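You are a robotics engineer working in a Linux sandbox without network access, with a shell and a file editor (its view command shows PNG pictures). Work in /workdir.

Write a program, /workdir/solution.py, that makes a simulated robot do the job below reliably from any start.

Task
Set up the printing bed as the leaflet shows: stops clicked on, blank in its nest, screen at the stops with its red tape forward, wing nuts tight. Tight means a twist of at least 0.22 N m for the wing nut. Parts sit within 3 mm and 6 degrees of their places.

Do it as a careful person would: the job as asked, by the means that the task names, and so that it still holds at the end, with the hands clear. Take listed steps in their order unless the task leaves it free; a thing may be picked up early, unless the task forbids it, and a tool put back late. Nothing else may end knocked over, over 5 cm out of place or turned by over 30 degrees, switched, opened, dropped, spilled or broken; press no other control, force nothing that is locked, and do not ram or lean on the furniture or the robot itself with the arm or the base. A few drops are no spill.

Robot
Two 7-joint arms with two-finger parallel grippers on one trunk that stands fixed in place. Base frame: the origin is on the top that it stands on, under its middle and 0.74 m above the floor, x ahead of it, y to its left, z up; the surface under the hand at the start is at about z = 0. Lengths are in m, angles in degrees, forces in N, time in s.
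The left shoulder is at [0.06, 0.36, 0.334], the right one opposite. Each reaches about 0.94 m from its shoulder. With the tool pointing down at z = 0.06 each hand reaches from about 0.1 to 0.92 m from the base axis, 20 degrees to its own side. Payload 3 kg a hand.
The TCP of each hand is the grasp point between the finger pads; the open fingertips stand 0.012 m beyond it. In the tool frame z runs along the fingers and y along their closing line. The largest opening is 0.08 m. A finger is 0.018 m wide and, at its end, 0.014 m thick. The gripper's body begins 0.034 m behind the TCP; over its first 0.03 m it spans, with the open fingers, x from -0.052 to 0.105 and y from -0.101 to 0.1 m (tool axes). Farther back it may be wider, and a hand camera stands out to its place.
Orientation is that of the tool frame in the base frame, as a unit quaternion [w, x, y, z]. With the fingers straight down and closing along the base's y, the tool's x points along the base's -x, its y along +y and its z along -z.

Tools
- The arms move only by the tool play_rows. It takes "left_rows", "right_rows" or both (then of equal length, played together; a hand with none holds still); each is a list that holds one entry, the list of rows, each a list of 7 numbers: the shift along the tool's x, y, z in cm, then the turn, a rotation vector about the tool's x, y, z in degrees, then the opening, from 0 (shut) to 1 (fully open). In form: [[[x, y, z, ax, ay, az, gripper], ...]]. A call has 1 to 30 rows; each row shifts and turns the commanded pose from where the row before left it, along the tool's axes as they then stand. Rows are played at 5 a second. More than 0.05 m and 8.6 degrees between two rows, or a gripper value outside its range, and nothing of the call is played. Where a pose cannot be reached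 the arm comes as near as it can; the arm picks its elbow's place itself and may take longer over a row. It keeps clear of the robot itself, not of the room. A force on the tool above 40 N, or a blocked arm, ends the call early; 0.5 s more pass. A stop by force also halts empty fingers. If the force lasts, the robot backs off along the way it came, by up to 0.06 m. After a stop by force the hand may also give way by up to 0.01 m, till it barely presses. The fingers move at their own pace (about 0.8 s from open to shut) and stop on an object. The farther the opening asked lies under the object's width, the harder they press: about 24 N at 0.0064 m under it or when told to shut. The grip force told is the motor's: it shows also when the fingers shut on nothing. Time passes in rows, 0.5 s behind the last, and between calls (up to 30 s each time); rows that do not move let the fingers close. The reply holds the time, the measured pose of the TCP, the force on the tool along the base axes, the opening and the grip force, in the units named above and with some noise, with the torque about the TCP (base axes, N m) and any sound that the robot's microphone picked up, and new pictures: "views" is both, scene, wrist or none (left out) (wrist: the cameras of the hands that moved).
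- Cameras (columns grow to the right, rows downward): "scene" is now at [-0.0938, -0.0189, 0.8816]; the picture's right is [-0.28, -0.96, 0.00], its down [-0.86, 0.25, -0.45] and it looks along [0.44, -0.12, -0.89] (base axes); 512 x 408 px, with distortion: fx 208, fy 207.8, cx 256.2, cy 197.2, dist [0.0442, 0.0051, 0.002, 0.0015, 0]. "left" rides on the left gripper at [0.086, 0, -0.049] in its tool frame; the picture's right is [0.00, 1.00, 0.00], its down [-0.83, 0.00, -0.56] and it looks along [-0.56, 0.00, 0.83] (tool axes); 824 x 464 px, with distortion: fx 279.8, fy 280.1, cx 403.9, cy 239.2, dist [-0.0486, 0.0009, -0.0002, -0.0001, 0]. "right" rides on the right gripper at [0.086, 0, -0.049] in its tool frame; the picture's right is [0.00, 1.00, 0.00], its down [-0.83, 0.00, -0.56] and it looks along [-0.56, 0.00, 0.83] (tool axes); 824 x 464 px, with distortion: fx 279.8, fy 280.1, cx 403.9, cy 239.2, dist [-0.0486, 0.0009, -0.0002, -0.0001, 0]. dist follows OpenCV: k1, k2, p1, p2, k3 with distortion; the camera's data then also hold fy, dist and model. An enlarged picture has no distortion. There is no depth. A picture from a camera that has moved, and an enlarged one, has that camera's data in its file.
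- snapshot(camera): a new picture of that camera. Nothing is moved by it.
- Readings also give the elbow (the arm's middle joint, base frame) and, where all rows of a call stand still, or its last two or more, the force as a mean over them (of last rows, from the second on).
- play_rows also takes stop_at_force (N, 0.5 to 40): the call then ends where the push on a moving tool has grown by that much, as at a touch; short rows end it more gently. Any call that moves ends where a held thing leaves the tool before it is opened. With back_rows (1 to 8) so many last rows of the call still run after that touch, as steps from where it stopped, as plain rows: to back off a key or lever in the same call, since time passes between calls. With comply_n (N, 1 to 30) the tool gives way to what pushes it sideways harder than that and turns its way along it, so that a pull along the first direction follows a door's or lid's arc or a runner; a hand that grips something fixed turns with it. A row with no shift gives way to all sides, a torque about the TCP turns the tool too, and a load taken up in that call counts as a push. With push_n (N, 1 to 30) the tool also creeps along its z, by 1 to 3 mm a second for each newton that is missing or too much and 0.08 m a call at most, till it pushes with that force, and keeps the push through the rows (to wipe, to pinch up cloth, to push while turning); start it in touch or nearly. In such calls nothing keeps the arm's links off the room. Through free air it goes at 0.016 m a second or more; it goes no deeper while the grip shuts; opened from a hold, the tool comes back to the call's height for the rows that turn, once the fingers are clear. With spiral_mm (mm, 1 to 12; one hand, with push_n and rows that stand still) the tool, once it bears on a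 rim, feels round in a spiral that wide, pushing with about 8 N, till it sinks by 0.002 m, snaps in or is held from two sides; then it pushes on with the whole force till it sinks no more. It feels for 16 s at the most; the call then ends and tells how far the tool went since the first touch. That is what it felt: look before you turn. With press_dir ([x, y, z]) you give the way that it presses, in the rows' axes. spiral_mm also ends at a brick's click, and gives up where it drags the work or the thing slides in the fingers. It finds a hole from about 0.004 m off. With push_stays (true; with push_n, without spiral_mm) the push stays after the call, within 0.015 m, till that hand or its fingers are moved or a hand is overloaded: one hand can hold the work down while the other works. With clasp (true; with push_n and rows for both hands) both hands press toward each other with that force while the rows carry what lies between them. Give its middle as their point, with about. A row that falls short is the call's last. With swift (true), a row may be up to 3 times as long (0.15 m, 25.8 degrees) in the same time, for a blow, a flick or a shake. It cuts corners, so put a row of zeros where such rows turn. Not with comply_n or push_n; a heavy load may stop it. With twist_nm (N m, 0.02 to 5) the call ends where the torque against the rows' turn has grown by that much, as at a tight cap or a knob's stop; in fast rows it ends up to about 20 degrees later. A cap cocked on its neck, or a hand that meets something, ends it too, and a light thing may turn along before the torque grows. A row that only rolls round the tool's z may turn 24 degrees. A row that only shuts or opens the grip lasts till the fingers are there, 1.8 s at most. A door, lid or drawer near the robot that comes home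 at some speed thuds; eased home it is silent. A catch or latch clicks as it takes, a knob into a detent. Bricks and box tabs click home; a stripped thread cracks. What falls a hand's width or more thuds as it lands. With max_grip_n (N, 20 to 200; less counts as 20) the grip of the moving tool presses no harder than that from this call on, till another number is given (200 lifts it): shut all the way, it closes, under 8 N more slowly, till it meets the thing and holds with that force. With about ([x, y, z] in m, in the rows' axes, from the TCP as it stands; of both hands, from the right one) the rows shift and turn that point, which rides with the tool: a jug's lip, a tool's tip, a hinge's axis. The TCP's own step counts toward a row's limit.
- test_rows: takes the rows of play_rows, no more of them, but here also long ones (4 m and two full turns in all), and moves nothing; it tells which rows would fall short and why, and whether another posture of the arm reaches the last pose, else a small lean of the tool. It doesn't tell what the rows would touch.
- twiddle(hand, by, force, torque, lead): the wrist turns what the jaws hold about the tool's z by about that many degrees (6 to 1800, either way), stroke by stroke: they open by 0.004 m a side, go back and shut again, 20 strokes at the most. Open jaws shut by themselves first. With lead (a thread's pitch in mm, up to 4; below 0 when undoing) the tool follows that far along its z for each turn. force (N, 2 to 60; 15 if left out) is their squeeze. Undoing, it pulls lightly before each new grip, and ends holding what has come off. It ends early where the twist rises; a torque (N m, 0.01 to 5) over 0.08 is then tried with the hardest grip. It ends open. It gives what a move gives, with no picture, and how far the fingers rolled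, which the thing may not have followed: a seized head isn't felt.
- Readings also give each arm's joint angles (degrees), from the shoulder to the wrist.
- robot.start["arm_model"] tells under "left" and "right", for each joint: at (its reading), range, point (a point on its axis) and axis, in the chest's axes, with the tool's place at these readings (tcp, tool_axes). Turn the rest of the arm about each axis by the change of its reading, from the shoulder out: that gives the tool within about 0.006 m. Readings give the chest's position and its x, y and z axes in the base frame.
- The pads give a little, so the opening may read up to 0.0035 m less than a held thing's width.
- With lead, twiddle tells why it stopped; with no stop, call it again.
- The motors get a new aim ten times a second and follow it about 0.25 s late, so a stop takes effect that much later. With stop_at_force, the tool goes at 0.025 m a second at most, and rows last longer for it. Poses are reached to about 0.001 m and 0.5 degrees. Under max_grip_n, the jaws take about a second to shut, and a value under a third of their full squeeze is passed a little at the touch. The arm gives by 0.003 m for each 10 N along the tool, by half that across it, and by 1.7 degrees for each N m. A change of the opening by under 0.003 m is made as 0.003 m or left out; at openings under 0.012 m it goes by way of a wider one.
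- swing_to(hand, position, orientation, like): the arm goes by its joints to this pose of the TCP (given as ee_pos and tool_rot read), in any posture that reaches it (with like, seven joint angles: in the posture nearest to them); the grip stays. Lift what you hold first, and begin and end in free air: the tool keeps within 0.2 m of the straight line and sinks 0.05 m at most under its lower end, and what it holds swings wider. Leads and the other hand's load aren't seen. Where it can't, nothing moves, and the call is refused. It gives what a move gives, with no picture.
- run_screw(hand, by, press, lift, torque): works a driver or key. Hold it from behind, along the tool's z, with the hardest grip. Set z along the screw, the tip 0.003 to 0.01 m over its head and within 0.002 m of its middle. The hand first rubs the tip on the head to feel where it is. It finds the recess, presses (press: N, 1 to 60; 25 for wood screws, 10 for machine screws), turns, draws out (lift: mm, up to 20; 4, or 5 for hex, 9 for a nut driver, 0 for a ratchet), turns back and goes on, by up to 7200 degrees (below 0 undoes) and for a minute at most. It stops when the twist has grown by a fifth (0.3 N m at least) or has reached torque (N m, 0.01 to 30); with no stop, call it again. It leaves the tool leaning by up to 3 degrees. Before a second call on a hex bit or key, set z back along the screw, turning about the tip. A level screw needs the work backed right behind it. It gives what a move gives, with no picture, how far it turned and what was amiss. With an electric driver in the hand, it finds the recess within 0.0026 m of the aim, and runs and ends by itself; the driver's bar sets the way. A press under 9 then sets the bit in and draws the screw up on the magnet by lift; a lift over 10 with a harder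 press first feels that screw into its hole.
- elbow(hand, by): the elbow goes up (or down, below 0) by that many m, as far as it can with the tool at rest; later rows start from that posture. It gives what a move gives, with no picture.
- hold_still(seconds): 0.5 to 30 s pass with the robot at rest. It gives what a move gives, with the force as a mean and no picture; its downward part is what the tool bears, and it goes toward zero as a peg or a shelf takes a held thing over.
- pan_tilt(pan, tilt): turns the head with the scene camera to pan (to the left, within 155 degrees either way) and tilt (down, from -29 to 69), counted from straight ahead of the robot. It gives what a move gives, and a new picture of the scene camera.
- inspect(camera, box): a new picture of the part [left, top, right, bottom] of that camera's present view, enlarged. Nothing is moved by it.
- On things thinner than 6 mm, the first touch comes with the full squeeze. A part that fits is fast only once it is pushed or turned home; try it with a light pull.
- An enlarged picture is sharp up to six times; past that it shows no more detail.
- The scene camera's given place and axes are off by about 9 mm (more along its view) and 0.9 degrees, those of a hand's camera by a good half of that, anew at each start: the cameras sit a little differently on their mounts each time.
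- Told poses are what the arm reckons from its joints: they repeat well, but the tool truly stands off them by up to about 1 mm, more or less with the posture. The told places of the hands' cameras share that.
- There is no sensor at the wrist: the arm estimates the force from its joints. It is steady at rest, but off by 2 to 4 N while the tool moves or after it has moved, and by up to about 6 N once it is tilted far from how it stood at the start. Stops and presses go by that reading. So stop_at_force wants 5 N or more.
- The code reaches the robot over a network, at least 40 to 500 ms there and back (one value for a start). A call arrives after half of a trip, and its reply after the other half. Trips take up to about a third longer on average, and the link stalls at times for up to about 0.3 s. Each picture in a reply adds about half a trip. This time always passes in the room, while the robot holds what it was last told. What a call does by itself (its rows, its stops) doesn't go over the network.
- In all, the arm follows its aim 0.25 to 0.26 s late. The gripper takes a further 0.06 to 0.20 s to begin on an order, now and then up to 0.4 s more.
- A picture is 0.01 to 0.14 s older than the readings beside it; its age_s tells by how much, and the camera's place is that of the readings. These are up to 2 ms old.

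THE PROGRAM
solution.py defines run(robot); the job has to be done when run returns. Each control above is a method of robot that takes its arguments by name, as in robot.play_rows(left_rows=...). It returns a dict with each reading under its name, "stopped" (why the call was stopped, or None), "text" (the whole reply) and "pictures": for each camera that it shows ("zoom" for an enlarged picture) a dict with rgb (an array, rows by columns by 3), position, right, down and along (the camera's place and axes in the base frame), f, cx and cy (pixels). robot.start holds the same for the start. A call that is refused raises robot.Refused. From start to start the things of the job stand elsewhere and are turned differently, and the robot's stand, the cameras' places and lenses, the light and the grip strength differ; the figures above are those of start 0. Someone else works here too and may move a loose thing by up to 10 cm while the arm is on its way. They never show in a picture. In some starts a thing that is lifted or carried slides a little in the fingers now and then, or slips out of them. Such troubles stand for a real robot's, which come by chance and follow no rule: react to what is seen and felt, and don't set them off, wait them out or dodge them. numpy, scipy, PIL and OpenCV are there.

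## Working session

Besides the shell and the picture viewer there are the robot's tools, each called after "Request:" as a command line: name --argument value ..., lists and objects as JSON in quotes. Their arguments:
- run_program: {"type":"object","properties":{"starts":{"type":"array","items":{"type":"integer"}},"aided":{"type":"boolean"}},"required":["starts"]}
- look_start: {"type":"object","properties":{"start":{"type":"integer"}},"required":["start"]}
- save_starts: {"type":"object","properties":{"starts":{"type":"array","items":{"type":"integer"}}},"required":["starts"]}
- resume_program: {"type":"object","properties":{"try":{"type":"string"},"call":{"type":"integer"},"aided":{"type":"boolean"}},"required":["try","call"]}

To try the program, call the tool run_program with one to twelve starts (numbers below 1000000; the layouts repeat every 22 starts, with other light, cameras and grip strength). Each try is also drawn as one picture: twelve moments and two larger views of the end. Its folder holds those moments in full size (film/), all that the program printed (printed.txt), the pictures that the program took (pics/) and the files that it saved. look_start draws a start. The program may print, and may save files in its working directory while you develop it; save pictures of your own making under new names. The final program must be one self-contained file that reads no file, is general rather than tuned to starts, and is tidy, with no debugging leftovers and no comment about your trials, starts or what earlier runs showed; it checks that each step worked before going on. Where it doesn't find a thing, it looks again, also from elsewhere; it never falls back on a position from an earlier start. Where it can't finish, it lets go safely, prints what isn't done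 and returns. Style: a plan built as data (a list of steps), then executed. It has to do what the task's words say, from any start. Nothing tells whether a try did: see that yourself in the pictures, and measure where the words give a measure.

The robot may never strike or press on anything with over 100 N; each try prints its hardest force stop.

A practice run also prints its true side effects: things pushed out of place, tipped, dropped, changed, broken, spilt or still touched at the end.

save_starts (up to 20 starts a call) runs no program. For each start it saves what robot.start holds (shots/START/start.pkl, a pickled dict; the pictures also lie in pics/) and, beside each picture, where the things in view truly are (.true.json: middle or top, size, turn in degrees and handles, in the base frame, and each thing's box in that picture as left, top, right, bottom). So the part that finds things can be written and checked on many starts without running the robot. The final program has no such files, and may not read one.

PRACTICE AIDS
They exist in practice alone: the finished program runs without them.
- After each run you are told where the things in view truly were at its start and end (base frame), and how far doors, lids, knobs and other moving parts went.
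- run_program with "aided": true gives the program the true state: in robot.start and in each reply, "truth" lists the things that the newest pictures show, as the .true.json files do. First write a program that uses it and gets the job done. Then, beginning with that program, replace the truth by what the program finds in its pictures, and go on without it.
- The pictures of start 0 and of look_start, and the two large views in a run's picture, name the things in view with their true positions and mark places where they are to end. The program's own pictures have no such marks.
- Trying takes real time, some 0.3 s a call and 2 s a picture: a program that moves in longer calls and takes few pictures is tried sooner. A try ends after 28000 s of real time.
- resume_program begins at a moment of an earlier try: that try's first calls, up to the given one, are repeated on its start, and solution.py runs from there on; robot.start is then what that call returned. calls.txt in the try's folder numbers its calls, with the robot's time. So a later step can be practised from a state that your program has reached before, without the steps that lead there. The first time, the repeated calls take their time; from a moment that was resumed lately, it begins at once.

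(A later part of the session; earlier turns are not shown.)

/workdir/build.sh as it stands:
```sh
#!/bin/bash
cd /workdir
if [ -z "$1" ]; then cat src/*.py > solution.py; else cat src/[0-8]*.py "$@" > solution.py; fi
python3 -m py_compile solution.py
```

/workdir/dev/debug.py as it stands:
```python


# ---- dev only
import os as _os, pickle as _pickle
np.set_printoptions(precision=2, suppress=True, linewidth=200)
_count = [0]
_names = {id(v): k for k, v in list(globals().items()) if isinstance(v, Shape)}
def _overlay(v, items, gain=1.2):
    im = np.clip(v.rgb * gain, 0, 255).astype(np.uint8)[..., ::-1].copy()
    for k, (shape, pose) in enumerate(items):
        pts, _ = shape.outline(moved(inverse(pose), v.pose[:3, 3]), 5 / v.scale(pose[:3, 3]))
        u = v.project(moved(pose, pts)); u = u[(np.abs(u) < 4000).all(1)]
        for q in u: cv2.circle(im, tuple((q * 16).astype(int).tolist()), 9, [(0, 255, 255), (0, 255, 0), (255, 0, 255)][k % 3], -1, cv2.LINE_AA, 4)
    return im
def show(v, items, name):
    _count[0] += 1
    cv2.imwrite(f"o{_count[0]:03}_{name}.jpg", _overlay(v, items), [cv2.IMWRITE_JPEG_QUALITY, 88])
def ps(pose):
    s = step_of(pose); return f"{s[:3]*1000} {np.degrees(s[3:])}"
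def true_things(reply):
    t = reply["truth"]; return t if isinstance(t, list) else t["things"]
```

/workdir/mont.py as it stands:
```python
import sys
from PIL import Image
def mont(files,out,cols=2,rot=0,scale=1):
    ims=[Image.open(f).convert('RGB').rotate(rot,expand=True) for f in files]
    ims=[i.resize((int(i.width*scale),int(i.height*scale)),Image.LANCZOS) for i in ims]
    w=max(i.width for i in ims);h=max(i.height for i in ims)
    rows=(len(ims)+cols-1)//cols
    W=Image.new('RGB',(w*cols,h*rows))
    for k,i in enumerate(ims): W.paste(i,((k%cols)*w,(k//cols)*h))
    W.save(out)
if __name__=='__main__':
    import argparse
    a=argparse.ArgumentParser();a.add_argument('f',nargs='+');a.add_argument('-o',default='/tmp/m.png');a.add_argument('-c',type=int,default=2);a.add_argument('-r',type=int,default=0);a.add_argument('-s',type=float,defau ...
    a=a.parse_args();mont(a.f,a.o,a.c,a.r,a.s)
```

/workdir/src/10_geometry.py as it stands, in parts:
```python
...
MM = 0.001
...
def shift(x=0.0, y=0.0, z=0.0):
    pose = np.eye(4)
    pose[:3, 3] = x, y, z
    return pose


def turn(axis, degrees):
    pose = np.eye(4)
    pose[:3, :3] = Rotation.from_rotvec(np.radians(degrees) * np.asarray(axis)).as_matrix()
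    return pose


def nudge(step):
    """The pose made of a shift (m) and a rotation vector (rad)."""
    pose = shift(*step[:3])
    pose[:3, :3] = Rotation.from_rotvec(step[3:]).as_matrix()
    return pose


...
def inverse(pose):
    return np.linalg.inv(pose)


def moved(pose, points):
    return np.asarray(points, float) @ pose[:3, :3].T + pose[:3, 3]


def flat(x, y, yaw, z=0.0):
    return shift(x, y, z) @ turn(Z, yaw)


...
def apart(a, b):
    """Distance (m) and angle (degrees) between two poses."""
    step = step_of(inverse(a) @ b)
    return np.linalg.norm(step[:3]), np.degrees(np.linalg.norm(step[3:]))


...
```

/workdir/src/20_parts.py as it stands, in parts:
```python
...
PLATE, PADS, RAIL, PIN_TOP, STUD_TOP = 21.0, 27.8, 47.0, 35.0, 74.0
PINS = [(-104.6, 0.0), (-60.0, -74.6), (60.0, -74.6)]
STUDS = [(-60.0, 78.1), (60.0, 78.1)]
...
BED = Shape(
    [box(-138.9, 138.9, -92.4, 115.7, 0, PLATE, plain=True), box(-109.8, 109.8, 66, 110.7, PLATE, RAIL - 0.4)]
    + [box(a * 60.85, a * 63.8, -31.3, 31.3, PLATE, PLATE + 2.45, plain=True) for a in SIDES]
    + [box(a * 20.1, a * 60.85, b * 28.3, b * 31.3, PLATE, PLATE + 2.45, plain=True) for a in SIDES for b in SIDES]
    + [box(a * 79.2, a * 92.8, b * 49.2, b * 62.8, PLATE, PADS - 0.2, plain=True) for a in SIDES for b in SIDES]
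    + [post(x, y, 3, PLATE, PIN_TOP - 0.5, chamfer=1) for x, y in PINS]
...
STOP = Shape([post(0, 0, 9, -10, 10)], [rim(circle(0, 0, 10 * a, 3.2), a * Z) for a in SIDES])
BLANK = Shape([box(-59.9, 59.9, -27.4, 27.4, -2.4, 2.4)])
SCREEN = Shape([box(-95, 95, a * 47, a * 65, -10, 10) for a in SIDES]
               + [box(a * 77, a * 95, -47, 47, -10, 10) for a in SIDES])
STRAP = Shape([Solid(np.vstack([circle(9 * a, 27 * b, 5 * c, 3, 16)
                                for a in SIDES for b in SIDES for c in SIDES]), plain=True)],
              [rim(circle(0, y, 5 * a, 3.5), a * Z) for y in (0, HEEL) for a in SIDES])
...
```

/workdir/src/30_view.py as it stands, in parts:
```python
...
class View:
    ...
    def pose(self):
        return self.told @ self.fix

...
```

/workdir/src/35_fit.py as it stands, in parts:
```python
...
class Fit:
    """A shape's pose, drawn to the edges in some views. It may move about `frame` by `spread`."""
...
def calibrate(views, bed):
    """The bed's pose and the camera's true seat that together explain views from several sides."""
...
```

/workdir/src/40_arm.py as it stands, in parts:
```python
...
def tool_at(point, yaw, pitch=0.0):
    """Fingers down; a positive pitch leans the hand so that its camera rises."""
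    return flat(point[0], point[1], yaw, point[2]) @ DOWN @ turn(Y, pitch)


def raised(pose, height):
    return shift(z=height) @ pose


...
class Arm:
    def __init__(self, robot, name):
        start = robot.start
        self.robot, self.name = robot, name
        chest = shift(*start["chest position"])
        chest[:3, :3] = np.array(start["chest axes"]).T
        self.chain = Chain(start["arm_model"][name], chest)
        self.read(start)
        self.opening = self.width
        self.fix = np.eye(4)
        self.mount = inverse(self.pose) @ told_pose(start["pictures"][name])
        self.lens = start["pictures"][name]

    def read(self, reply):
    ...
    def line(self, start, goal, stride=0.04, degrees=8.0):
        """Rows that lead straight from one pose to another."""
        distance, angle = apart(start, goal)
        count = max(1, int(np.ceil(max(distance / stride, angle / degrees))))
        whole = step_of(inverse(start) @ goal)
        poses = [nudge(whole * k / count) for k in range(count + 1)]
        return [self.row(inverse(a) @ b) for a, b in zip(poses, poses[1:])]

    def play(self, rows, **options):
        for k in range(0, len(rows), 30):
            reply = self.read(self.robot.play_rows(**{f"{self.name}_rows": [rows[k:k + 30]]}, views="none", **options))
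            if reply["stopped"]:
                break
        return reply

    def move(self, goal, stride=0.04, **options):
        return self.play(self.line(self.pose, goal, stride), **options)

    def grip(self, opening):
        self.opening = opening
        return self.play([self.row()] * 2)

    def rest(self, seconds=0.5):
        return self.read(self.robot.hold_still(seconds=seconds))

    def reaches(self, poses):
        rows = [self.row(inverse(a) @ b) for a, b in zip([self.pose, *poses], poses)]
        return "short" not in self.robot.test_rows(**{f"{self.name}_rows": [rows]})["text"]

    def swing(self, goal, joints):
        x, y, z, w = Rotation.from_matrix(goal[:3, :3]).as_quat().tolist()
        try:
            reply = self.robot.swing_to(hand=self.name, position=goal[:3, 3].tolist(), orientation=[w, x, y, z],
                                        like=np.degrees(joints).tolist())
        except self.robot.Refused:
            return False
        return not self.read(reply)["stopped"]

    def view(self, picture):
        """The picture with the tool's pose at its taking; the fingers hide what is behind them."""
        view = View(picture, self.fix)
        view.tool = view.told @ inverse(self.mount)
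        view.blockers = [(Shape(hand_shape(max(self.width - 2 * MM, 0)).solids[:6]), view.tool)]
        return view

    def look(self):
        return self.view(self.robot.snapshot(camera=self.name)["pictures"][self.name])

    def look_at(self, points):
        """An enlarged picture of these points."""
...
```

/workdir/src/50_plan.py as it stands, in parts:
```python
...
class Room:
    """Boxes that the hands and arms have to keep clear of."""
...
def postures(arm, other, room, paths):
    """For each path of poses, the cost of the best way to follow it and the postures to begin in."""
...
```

View /workdir/runs/012_start0/film.png

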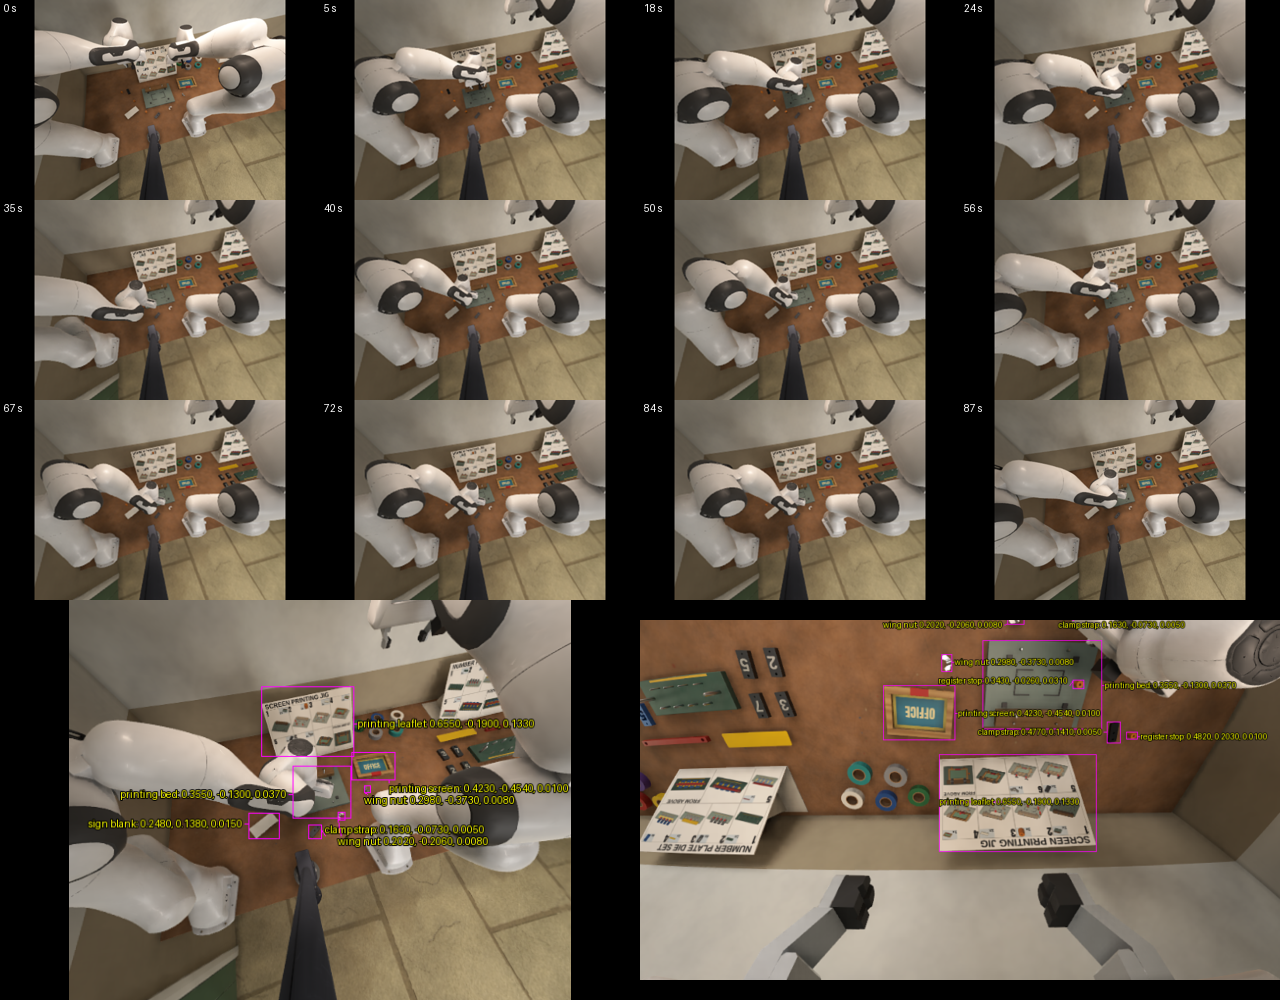

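```bash
cd /workdir; ls runs/012_start0/film; python3 mont.py runs/012_start0/o013*.jpg runs/012_start0/o009*.jpg $(ls runs/012_start0/film/* | sed -n '8,9p') -c 2 -s 0.9
```

```text
00_0s.png
01_5s.png
02_18s.png
03_24s.png
04_35s.png
05_40s.png
06_50s.png
07_56s.png
08_67s.png
09_72s.png
10_84s.png
11_87s.png
```

View /tmp/m.png

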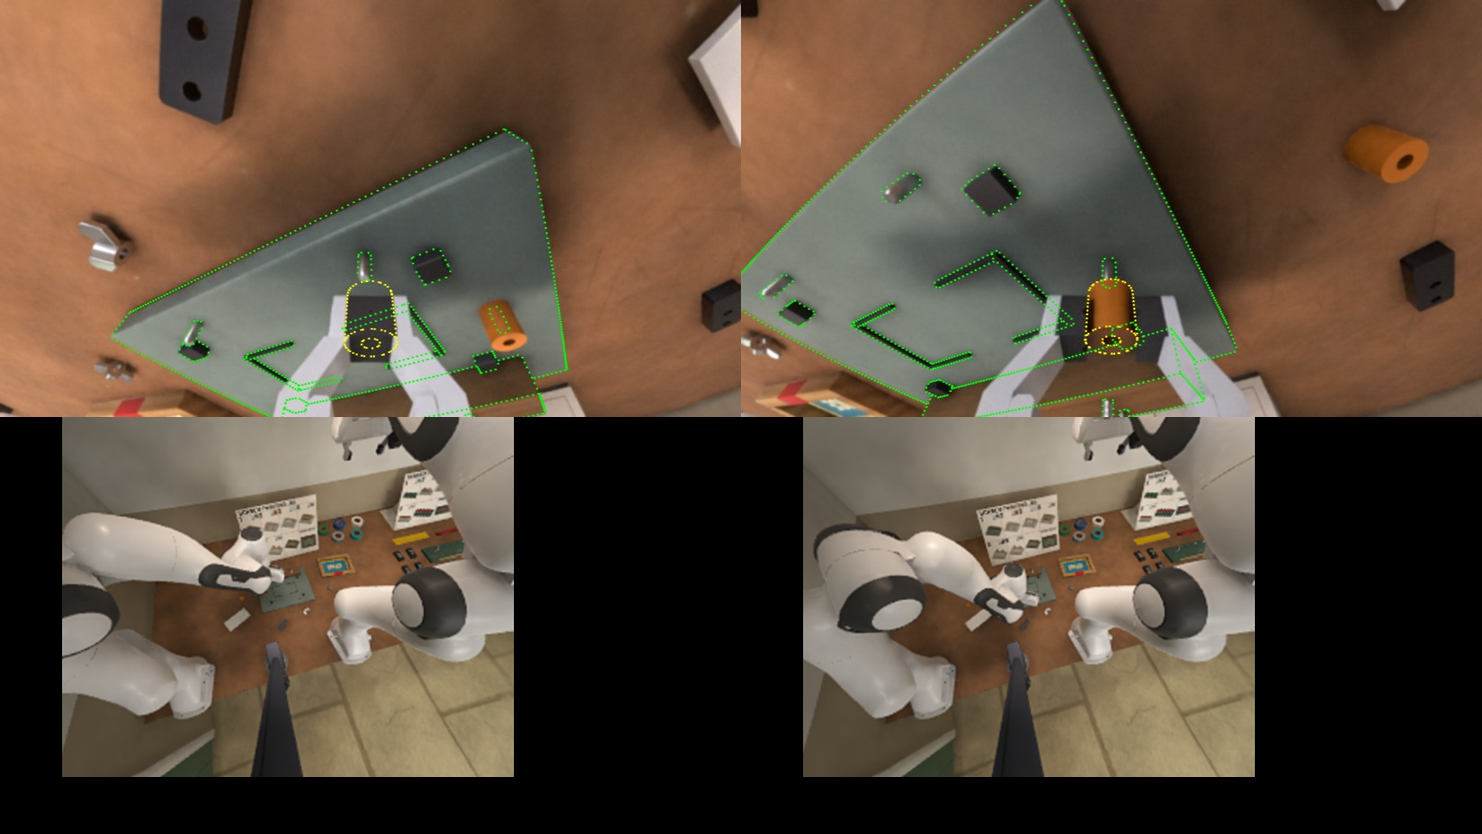

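```bash
cd /workdir; python3 - <<'EOF'
s=open('/workdir/src/40_arm.py').read()
s=s.replace("""        self.opening = self.width
        self.fix""","""        self.aim, self.opening = self.pose, self.width
        self.fix""")
s=s.replace("""            reply = self.read(self.robot.play_rows(**{f"{self.name}_rows": [rows[k:k + 30]]}, views="none", **options))
            if reply["stopped"]:
                break
        return reply

    def move(self, goal, stride=0.04, **options):
        return self.play(self.line(self.pose, goal, stride), **options)
""","""            reply = self.read(self.robot.play_rows(**{f"{self.name}_rows": [rows[k:k + 30]]}, views="none", **options))
            for row in rows[k:k + 30]:
                self.aim = self.aim @ nudge(np.r_[np.array(row[:3]) / 100, np.radians(row[3:6])])
            if reply["stopped"]:
                self.aim = self.pose
                break
        return reply

    def move(self, goal, stride=0.04, **options):
        return self.play(self.line(self.aim, goal, stride), **options)

    def creep(self, goal, **options):
        \"\"\"A short move that allows for how far the tool stands off its aim.\"\"\"
        return self.move(goal @ inverse(self.pose) @ self.aim, 0.01, **options)
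""")
s=s.replace("""        return not self.read(reply)["stopped"]
""","""        self.read(reply)
        self.aim = self.pose if reply["stopped"] else goal
        return not reply["stopped"]
""")
s=s.replace("zip([self.pose, *poses], poses)","zip([self.aim, *poses], poses)")
open('/workdir/src/40_arm.py','w').write(s)
EOF
cat > dev/devlib.py <<'EOF'


def lying(x,y,yaw): return flat(x,y,yaw,7.5*MM)@turn(Y,90)@shift(z=-10.5*MM)
def at(x,y,z): return shift(x*MM,y*MM,z*MM)
def say(tag,r,a): print(tag,'|',(r['stopped'] or '')[:90],'|',a.pose[:3,3]*1000,'F',a.force.round(1),'T',a.torque,'w',round(a.width*1000,2),[l for l in r['text'].split('\n') if not l.startswith(('left','right','chest','head','time','stop'))])
IN_HAND=np.array([.003,.0003,.003,.01,.1,0.01])
class Dev:
    def __init__(s, robot):
        s.robot=robot; s.L,s.R=Arm(robot,'left'),Arm(robot,'right')
        s.T=true_things(robot.start)
        s.park={s.L:tool_at((0.38,0.36,0.62),0),s.R:tool_at((0.38,-0.36,0.62),0)}
        s.room=Room([]); s.on=[]
    def other(s,a): return s.R if a is s.L else s.L
    def go(s,a,path,room=None):
        o=s.other(a)
        if apart(o.pose,s.park[o])[0]>0.02:
            c,j=postures(o,a,s.room,np.array([[s.park[o]]])); o.swing(s.park[o],j[0,c[0].argmin()])
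        c,j=postures(a,s.other(a),room or s.room,np.array([path])); k=c[0].argmin()
        ok=a.swing(path[0],j[0,k]); print('go',a.name,round(c[0,k],2),ok,np.degrees(a.joints).round()); return ok
    def best(s,a,poses):
        c,j=postures(a,s.other(a),s.room,np.array([[raised(p,0.13),p] for p in poses])); return c.min(1)
    def calib(s,a,bed):
        views=[]
        c=moved(bed,[0,0.012,0.03])
        for yaw,pitch in ((0,15),(-80,5),(160*(1 if a is s.R else -1),15),(80,5)):
            t=tool_at((0,0,0),yaw,pitch); cam=t@a.mount
            p=shift(*(c-cam[:3,2]*0.23-cam[:3,3]))@t
            if s.go(a,[p]):
                a.rest(); v=a.look(); a.mount=inverse(a.pose)@v.told; views.append(v)
        bed,a.fix,q=calibrate(views,bed)
        print('calib',a.name,q,ps(bed),ps(a.fix)); s.bed=bed
        return bed
    def true_pose(s,t):
        if t['name']=='wing nut':
            return lying(*t['centre'][:2],t['yaw']-90) if t['tilt']>45 else flat(*t['centre'][:2],t['yaw']+90,t['foot_top_z'][0])
        return flat(*t['centre'][:2],t['yaw'],{'sign blank':0.0145}.get(t['name'],t['centre'][2]))
    def pick(s,a,name,shape,near,grasp,opening,lift=0.15):
        for k in range(3):
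            g=near@grasp
            s.go(a,[raised(g,0.14),g]); a.opening=opening; a.move(raised(g,0.06))
            r=s.robot.snapshot(camera=a.name); v0=a.view(r['pictures'][a.name])
            t=min([t for t in true_things(r) if t['name']==name],key=lambda t:np.linalg.norm(np.array(t['centre'])-near[:3,3]))
            part=s.true_pose(t)
            if shape is STOP: part=shift(*part[:3,3])
            far=apart(part,near); near=part
            if far[0]<0.01 and far[1]<10: break
            print('moved',far); a.move(raised(g,0.14))
        v=a.look_at(moved(part,shape.corners*1.2)); f=Fit([v],shape,part); part=f.pose if shape is not STOP else shift(*f.pose[:3,3]); show(v,[(shape,part)],'pick'); print(name,round(f.quality,2),f.count,ps(inverse(near)@part))
        g=part@grasp; a.move(raised(g,0.015)); a.creep(raised(g,0.007))
        say('down',a.creep(g,stop_at_force=12),a); held=inverse(a.pose)@part; say('grip',a.grip(0),a)
        say('up',a.move(raised(a.aim,lift)),a); say('rest',a.rest(),a)
        return held
    def line_up(s,a,shape,held,seat,gap,n=2):
        for k in range(n):
            v0=a.look(); v=a.look_at(np.vstack([moved(a.pose@held,shape.corners*1.2),moved(s.bed@seat,shape.corners)]))
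            f=Fit([v],shape,v.tool@held,IN_HAND,(3,2,1.2,.6,.4),frame=v.tool); print('held',round(f.quality,2),f.count,ps(inverse(v.tool)@f.pose@inverse(held))); held=inverse(v.tool)@f.pose
            b=Fit([v0,v],BED,s.bed,np.array([.005,.005,.0005,0,0,.05]),(3,1.5,.8,.6),others=[(shape,f.pose)]+[(sh,s.bed@p) for sh,p in s.on]); 
            print('bed',round(b.quality,2),b.count,ps(inverse(s.bed)@b.pose))
            show(v,[(shape,f.pose),(BED,b.pose)],'held')
            target=b.pose@seat
            if shape is STOP: goal=shift(*(target[:3,3]-f.pose[:3,3]))@v.tool
            else: goal=target@inverse(held)
            print('err',ps(inverse(a.pose)@raised(goal,gap+0.004*(n-k))))
            a.creep(raised(goal,gap+0.004*(n-1-k)))
        return held,goal,target
    def check(s,a,shape,target):
        a.move(raised(a.aim,0.05))
        v=a.look_at(moved(target,shape.corners*1.3)); f=Fit([v],shape,target,np.array([0.003,0.003,.001,0.01,0.01,0.1]),(3,2,1,.5),others=[(BED,s.bed)]); print('placed',round(f.quality,2),ps(inverse(target)@f.pose)); show(v,[(shape,f.pose)],'placed')
        a.move(raised(a.aim,0.1))
EOF
cat > dev/x3.py <<'EOF'
def run(robot):
    d=Dev(robot); L,R=d.L,d.R
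    t=[t for t in d.T if t['name']=='printing bed'][0]; bed=flat(*t['centre'][:2],t['yaw'])@shift(y=-0.012)
    bed=d.calib(R,bed); bed=d.calib(L,bed)
    a=L
    stops=[t for t in d.T if t['name']=='register stop']
    for t,pin in zip(stops,PINS):
        grasp=tool_at((0,0,0.009),-30); seat=at(*pin,PLATE+10)
        held=d.pick(a,'register stop',STOP,shift(*t['centre']),grasp,0.04)
        goal=shift(*(bed@seat)[:3,3])@grasp
        d.go(a,[raised(goal,0.13),goal]); a.move(raised(goal,0.022))
        held,goal,target=d.line_up(a,STOP,held,seat,0.018,1)
        a.creep(raised(goal,0.015)); say('in',a.creep(raised(goal,0.002),stop_at_force=12),a)
        for depth in (2,4,6,8):
            r=a.move(raised(goal,-depth*MM),0.002); say(f'press {depth} {(a.pose[2,3]-goal[2,3])*1000:.1f}',r,a)
            if 'snap' in r['text']: break
        a.move(goal); a.grip(0.035); d.check(a,STOP,target); d.on.append((STOP,seat))
    def simple(a,name,shape,t,grasps,opening,seat,gap,release):
        part=d.true_pose(t); c=d.best(a,[part@g for g in grasps])+d.best(a,[bed@seat@inverse(inverse(g)) for g in grasps]); grasp=grasps[c.argmin()]
        held=d.pick(a,name,shape,part,grasp,opening)
        goal=bed@seat@inverse(held)
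        d.go(a,[raised(goal,0.13),goal]); a.move(raised(goal,gap+0.008))
        held,goal,target=d.line_up(a,shape,held,seat,gap)
        a.creep(raised(goal,gap-0.003)); r=a.creep(raised(goal,-0.002),stop_at_force=8); say(f'in {(a.pose[2,3]-goal[2,3])*1000:.1f}',r,a)
        a.grip(release); d.check(a,shape,target); d.on.append((shape,seat))
    T=lambda n:[t for t in d.T if t['name']==n]
    simple(L,'sign blank',BLANK,T('sign blank')[0],[tool_at((0,0,0.0098),y) for y in (0,180)],0.075,at(0,0,PLATE+2.5),0.008,0.068)
    simple(R,'printing screen',SCREEN,T('printing screen')[0],[tool_at((0,-0.056,0.006),y) for y in (0,180)],0.04,at(0,0,PADS+10),0.024,0.034)
    for t,st in zip(T('clamp strap'),STUDS):
        simple(L,'clamp strap',STRAP,t,[tool_at((0,0,0.009),y) for y in (90,-90)],0.05,at(*st,RAIL+5.5),0.032,0.04)
EOF
./build.sh dev/debug.py dev/devlib.py dev/x3.py
```

```text
(no output)
```

Request:
run_program --starts '[0]' --aided true

```text
start 0: the program ran to its end; ended at 247 s after 201 calls; force stops 0; side effects: none; picture: runs/013_start0/film.png
truly, at the start (base frame, m): printing bed middle [0.355, -0.13, 0.037], turned -90.0 degrees; sign blank middle [0.248, 0.138, 0.015], turned -63.0 degrees; printing screen middle [0.423, -0.454, 0.01], turned -95.0 degrees; clamp strap middle [0.163, -0.073, 0.005], turned -144.0 degrees; clamp strap middle [0.477, 0.141, 0.005], turned -77.0 degrees; register stop middle [0.221, 0.015, 0.01], turned -12.0 degrees; register stop middle [0.355, 0.099, 0.01], turned 99.0 degrees; register stop middle [0.482, 0.203, 0.01], turned -82.0 degrees; wing nut middle [0.202, -0.206, 0.008], turned -52.0 degrees; wing nut middle [0.298, -0.373, 0.008], turned 17.0 degrees; printing leaflet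 middle [0.655, -0.19, 0.133], turned -88.0 degrees; reflective tape roll middle [0.62, -0.55, 0.013], turned 180.0 degrees; reflective tape roll middle [0.7, -0.48, 0.013], turned 180.0 degrees; reflective tape roll middle [0.61, -0.67, 0.013], turned 180.0 degrees; reflective tape roll middle [0.72, -0.6, 0.013], turned 180.0 degrees
truly, at the end (base frame, m): printing bed middle [0.354, -0.129, 0.037], turned -90.0 degrees; printing screen middle [0.342, -0.131, 0.038], turned -91.0 degrees; clamp strap middle [0.42, -0.069, 0.053], turned -91.0 degrees; clamp strap middle [0.419, -0.189, 0.053], turned -90.0 degrees; register stop middle [0.343, -0.024, 0.031], turned -9.0 degrees; register stop middle [0.268, -0.068, 0.032], turned 95.0 degrees; register stop middle [0.267, -0.188, 0.031], turned -97.0 degrees; wing nut middle [0.202, -0.206, 0.008], turned -52.0 degrees; wing nut middle [0.298, -0.373, 0.008], turned 17.0 degrees; printing leaflet middle [0.655, -0.19, 0.133], turned -88.0 degrees; wooden block middle [0.248, 0.138, 0.006], turned -63.0 degrees
  72.  -25.  -32.  169.  -22.   35. -208.]
held 0.59 635 [-0.29 -0.46  1.47] [-0.46 -0.06 -0.33]
bed 0.25 911 [ 0.87 -0.8  -0.66] [0.   0.   0.34]
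err [-0.75 -0.14 -1.07] [0.13 0.04 0.01]
held 0.59 637 [ 0.15 -0.43 -1.25] [ 0.55 -0.    0.04]
bed 0.31 676 [ 1.61 -0.92 -1.29] [0.   0.   0.34]
err [-1.25 -0.02  1.6 ] [-0.42  0.04 -0.04]
in 1.2 | stopped in row 3 (right hand): the force on the tool changed by as much as was asked; the  | [ 286.1 -130.7   43.6] F [-0.3  0.1 -0.8] T [-0.06  0.03  0.  ] w 17.8 []
placed 0.68 [-0.42  0.34  1.32] [-0.13 -0.07 -0.05]
go left 0.54 True [ 65.   1.  12. 148.  -1.  31.  24.]
clamp strap 0.68 336 [ 0.14 -1.26  0.  ] [ 0.   0.  -0.7]
down |  | [162.1 -72.3  13.8] F [ 0.4 -2.1  0.4] T [ 0.15  0.13 -0.01] w 49.9 []
grip |  | [162.1 -71.9  13.8] F [-0.1 -1.6  1.5] T [ 0.08 -0.11  0.09] w 23.4 []
up |  | [161.7 -71.8 163.7] F [-0.5 -1.5 -1.4] T [0.19 0.01 0.08] w 23.4 []
rest |  | [162.  -72.2 163.7] F [-0.8 -1.4 -0.8] T [0.13 0.02 0.1 ] w 23.4 []
go left 0.01 True [ 47.  13.   3. 124.  -1.  43.  50.]
held 0.91 237 [-1.81  0.11  0.84] [-0.27 -0.23  0.72]
bed 0.57 807 [-3.21 -1.68 -0.34] [-0.  -0.  -0.6]
err [ 2.6   2.63 -0.59] [ 0.2   0.42 -0.  ]
held 0.9 247 [-0.   -0.03 -0.01] [-0.09 -0.02  0.06]
bed 0.57 781 [-3.1  -1.5  -0.27] [-0.   -0.   -0.54]
err [-0.06 -0.94  0.05] [-0.05 -0.24 -0.23]
in -0.1 | stopped in row 4 (left hand): the force on the tool changed by as much as was asked; the c | [419.2 -68.5  61.6] F [-1.5 -1.8  3.6] T [ 0.14 -0.12  0.11] w 23.4 []
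placed 0.85 [ 0.23 -0.41  0.05] [-0.15  0.1   0.09]
go left 0.07 True [ 28.   5.  -0. 143.   0.  32.  41.]
clamp strap 0.69 335 [-1.25 -0.94  0.  ] [ 0.    0.   -1.07]
down |  | [475.4 141.9  14. ] F [ 2.1 -0.8  1.1] T [0.17 0.22 0.1 ] w 50.4 []
grip |  | [475.4 142.2  13.4] F [ 0.8 -1.2  1. ] T [0.22 0.08 0.12] w 23.4 []
up |  | [475.6 142.4 164.1] F [ 1.4 -0.6 -0.5] T [ 0.06  0.12 -0.04] w 23.4 []
rest |  | [475.6 142.3 163.6] F [ 0.2 -0.5 -0.7] T [ 0.02 -0.03 -0.02] w 23.4 []
go left 0.01 True [ 52.  28.   6. 101.  -3.  52.  59.]
held 0.91 238 [-1.44  0.27  0.09] [-0.12 -0.01  0.76]
bed 0.62 803 [-2.62 -0.4  -0.06] [-0.   -0.   -0.59]
err [ 2.58  1.68 -0.15] [ 0.24 -0.03 -0.06]
held 0.92 245 [-0.07 -0.01  0.04] [ 0.01 -0.04 -0.01]
bed 0.64 779 [-2.74 -0.42 -0.13] [-0.   -0.   -0.58]
err [ 0.15  0.13 -0.24] [-0.35  0.24 -0.07]
in -0.1 |  | [ 417.8 -188.6   61.2] F [ 2.  -3.   3.5] T [ 0.2  -0.01  0.07] w 23.4 []
placed 0.81 [-0.18  0.04 -0.24] [-0.16  0.08  0.18]
```

```bash
cd /workdir; grep -av "^down\|^up" runs/013_start0/printed.txt | cut -c1-200 | sed -n '1,92p'; ls runs/013_start0/*.jpg | tr '\n' ' '; d=runs/013_start0; python3 mont.py $d/o01[0-9]*.jpg $d/o02[015]*.jpg -c 3 -s 0.7
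```

```text
go right 0.22 True [ 32.  -9.   3. 152.  12.  49.  26.]
go right 0.87 True [-12. -19.  57. 157.  35.  35.  95.]
go right 0.9 True [ 36. -15.   3. 164. -28.  26. -97.]
go right 0.68 True [ 30. -15.   6. 162.  -4.  37. -41.]
calib right 0.8023626609308467 [ 343.31 -130.17    0.16] [ -0.01  -0.07 -89.54] [-1.67 -0.09 -2.76] [-0.14  0.24  0.06]
go left 0.02 True [ 53.  19.   3. 115.  14.  54.  47.]
go left 0.01 True [ 60.  14.  -2. 125.  -2.  46. -20.]
go left 0.04 True [ 63.  16.  -2. 123. -22.  41. -82.]
go left 1.08 True [   7.   31.   56.  119.  -33.   43. -198.]
calib left 0.7337061446135674 [ 342.52 -129.3    -0.22] [ -0.    -0.04 -90.58] [-1.57  1.1   1.56] [-0.2  -0.45  0.12]
go left 0.53 True [ 58.  -9.   7. 160.   2.  30.  33.]
register stop 0.9 343 [-0.94  1.12  0.  ] [0. 0. 0.]
grip |  | [219.8  16.8  18.7] F [ 1.6 -0.4  3.1] T [0.03 0.16 0.15] w 16.3 []
rest |  | [219.4  16.8 168.3] F [-1.4 -2.6  1.6] T [ 0.23 -0.17  0.03] w 16.3 []
go left 0.05 True [ 55.   4.  -1. 141.   0.  35.  24.]
held 0.83 168 [-0.41  0.36  0.24] [ 0.25  0.42 -0.02]
bed 0.56 1162 [-0.79 -1.35  0.56] [0.   0.   0.22]
err [ 3.42 -0.18 -0.15] [-0.15 -0.1  -0.08]
in | stopped in row 2 (left hand): the force on the tool changed by as much as was asked; the c | [340.6 -23.7  53.5] F [ 0.2 -1.4  1.5] T [0.08 0.1  0.03] w 16.3 []
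press 2 0.2 |  | [341.6 -24.5  40.4] F [ 2.  -5.9  8.5] T [0.21 0.15 0.15] w 16.3 []
press 4 0.1 |  | [341.6 -24.5  40.3] F [ 0.9 -4.4 12.8] T [0.23 0.16 0.15] w 16.3 []
press 6 -0.6 |  | [341.3 -24.6  39.6] F [ 0.7 -3.1 15.6] T [0.24 0.08 0.04] w 16.3 ['heard: snap']
placed 0.92 [0.11 0.04 0.04] [0.14 0.05 0.13]
go left 0.38 True [ 40.  -7.   2. 157.   1.  30.  11.]
register stop 0.85 342 [-0.73  1.13  0.  ] [0. 0. 0.]
grip |  | [354.3  99.6  19.2] F [-1.5 -0.8  0.8] T [ 0.15 -0.07  0.1 ] w 17.3 []
rest |  | [354.2  99.8 169.3] F [-0.1 -2.4  0.2] T [0.24 0.09 0.1 ] w 17.3 []
go left 0.06 True [ 61.   3.   3. 142.  -0.  35.  34.]
held 0.98 184 [-0.6  -0.27  0.1 ] [ 0.01  0.13 -0.  ]
bed 0.59 676 [ 0.16  0.95 -0.18] [0.   0.   0.09]
err [-0.94 -0.32  0.35] [-0.19 -0.09 -0.07]
in |  | [268.7 -69.6  42. ] F [-3.6 -2.2  2.2] T [ 0.16 -0.06  0.06] w 17.3 []
press 2 1.1 |  | [268.8 -69.5  41. ] F [-3.7 -2.2  9.3] T [0.17 0.03 0.15] w 17.3 []
press 4 0.9 |  | [268.8 -69.6  40.8] F [-4.6 -0.7 14.2] T [0.19 0.05 0.14] w 17.3 []
press 6 0.2 |  | [268.7 -69.5  40.1] F [-5.3  0.5 18.1] T [ 0.36 -0.08  0.12] w 17.3 []
press 8 0.1 |  | [268.7 -69.5  40. ] F [-5.9  2.1 22.2] T [ 0.45 -0.11  0.15] w 17.3 []
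placed 0.92 [-0.78 -1.26  1.53] [ 0.09  0.08 -0.32]
go left 0.11 True [ 34.   1. -14. 147.   0.  32. -10.]
register stop 0.85 342 [-0.83  0.35  0.  ] [0. 0. 0.]
grip |  | [481.1 203.   19.4] F [-0.3 -1.2  1.1] T [0.1  0.11 0.08] w 17.3 []
rest |  | [481.1 203.  169.2] F [-1.  -0.8 -1.7] T [0.18 0.01 0.07] w 17.3 []
go left 0.05 True [ 54.  20.  16. 119.  -8.  43.  44.]
held 0.98 185 [-1.07 -0.02 -0.75] [0.15 0.15 0.  ]
bed 0.6 994 [-0.07  0.21  0.41] [-0.   -0.   -0.19]
err [ 0.95  0.02 -0.73] [-0.15 -0.15 -0.12]
in |  | [ 266.5 -188.2   43.9] F [-1.  -4.9  4.4] T [0.12 0.01 0.15] w 17.3 []
press 2 0.7 |  | [ 266.8 -188.1   41. ] F [-0.2 -4.   5.9] T [0.16 0.01 0.07] w 17.3 []
press 4 0.4 |  | [ 266.9 -188.2   40.7] F [-1.4 -2.8  9.3] T [ 0.25 -0.12  0.12] w 17.3 []
press 6 -0.0 |  | [ 267.2 -188.8   40.3] F [-2.1 -1.3 13.7] T [ 0.27 -0.13  0.12] w 17.3 []
press 8 -3.0 |  | [ 267.4 -189.    37.3] F [-0.9 -1.2 12. ] T [0.21 0.19 0.22] w 16.3 ['heard: snap']
placed 0.93 [-1.53 -0.86 -0.4 ] [ 0.14  0.07 -0.4 ]
go left inf True [ 23. -31.  36. 174.  31.  36. -34.]
sign blank 0.94 323 [-0.55 -0.18  0.  ] [ 0.    0.   -0.25]
grip |  | [247.3 139.4  24.3] F [-0.  -0.4  1.5] T [ 0.17 -0.03  0.19] w 54.0 []
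rest |  | [247.3 139.1 174.6] F [ 1.9 -2.  -0.9] T [0.33 0.31 0.06] w 54.0 []
go left 0.02 True [ 55.  16.   5. 124.  -2.  39. -29.]
held 0.97 334 [-0.82  0.34  0.45] [-0.24  0.09  0.03]
bed 0.65 1085 [-1.27 -0.01 -0.24] [-0.   -0.   -0.55]
err [ 2.4  -0.89 -0.29] [ 0.43 -0.05  0.3 ]
held 0.98 341 [-0.02  0.03  0.01] [0.08 0.01 0.  ]
bed 0.65 1045 [-1.47  0.01 -0.15] [-0.   -0.   -0.61]
err [ 0.35  0.34 -0.28] [-0.21 -0.29  0.36]
in 1.1 | stopped in row 1 (left hand): the force on the tool changed by as much as was asked; the c | [ 342.6 -126.1   34.5] F [ 0.5 -2.5  1.7] T [0.03 0.15 0.11] w 54.0 []
placed 0.97 [-0.82 -0.    0.2 ] [0.06 0.02 0.18]
go right 1.96 True [-18. -19.   2. 170.   1.  29.  78.]
printing screen 0.65 687 [-0.41  0.24  0.  ] [0.   0.   0.31]
grip |  | [ 366.9 -449.6   15.8] F [-0.7 -2.5  1.6] T [ 0.37 -0.12  0.14] w 17.8 []
rest |  | [ 366.7 -449.8  166. ] F [ 0.3 -1.7 -3.2] T [0.2  0.14 0.06] w 17.8 []
go right inf True [  72.  -25.  -32.  169.  -22.   35. -208.]
held 0.59 635 [-0.29 -0.46  1.47] [-0.46 -0.06 -0.33]
bed 0.25 911 [ 0.87 -0.8  -0.66] [0.   0.   0.34]
err [-0.75 -0.14 -1.07] [0.13 0.04 0.01]
held 0.59 637 [ 0.15 -0.43 -1.25] [ 0.55 -0.    0.04]
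bed 0.31 676 [ 1.61 -0.92 -1.29] [0.   0.   0.34]
err [-1.25 -0.02  1.6 ] [-0.42  0.04 -0.04]
in 1.2 | stopped in row 3 (right hand): the force on the tool changed by as much as was asked; the  | [ 286.1 -130.7   43.6] F [-0.3  0.1 -0.8] T [-0.06  0.03  0.  ] w 17.8 []
placed 0.68 [-0.42  0.34  1.32] [-0.13 -0.07 -0.05]
go left 0.54 True [ 65.   1.  12. 148.  -1.  31.  24.]
clamp strap 0.68 336 [ 0.14 -1.26  0.  ] [ 0.   0.  -0.7]
grip |  | [162.1 -71.9  13.8] F [-0.1 -1.6  1.5] T [ 0.08 -0.11  0.09] w 23.4 []
rest |  | [162.  -72.2 163.7] F [-0.8 -1.4 -0.8] T [0.13 0.02 0.1 ] w 23.4 []
go left 0.01 True [ 47.  13.   3. 124.  -1.  43.  50.]
held 0.91 237 [-1.81  0.11  0.84] [-0.27 -0.23  0.72]
bed 0.57 807 [-3.21 -1.68 -0.34] [-0.  -0.  -0.6]
err [ 2.6   2.63 -0.59] [ 0.2   0.42 -0.  ]
held 0.9 247 [-0.   -0.03 -0.01] [-0.09 -0.02  0.06]
bed 0.57 781 [-3.1  -1.5  -0.27] [-0.   -0.   -0.54]
err [-0.06 -0.94  0.05] [-0.05 -0.24 -0.23]
in -0.1 | stopped in row 4 (left hand): the force on the tool changed by as much as was asked; the c | [419.2 -68.5  61.6] F [-1.5 -1.8  3.6] T [ 0.14 -0.12  0.11] w 23.4 []
placed 0.85 [ 0.23 -0.41  0.05] [-0.15  0.1   0.09]
go left 0.07 True [ 28.   5.  -0. 143.   0.  32.  41.]
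clamp strap 0.69 335 [-1.25 -0.94  0.  ] [ 0.    0.   -1.07]
runs/013_start0/o001_pick.jpg runs/013_start0/o002_held.jpg runs/013_start0/o003_placed.jpg runs/013_start0/o004_pick.jpg runs/013_start0/o005_held.jpg runs/013_start0/o006_placed.jpg runs/013_start0/o007_pick.jpg runs/013_start0/o008_held.jpg runs/013_start0/o009_placed.jpg runs/013_start0/o010_pick.jpg runs/013_start0/o011_held.jpg runs/013_start0/o012_held.jpg runs/013_start0/o013_placed.jpg runs/013_start0/o014_pick.jpg runs/013_start0/o015_held.jpg runs/013_start0/o016_held.jpg runs/013_start0/o017_placed.jpg runs/013_start0/o018_pick.jpg runs/013_start0/o019_held.jpg runs/013_start0/o020_held.jpg runs/013_start0/o021_placed.jpg runs/013_start0/o022_pick.jpg runs/013_start0/o023_held.jpg runs/013_start0/o024_held.jpg runs/013_start0/o025_placed.jpg 
```

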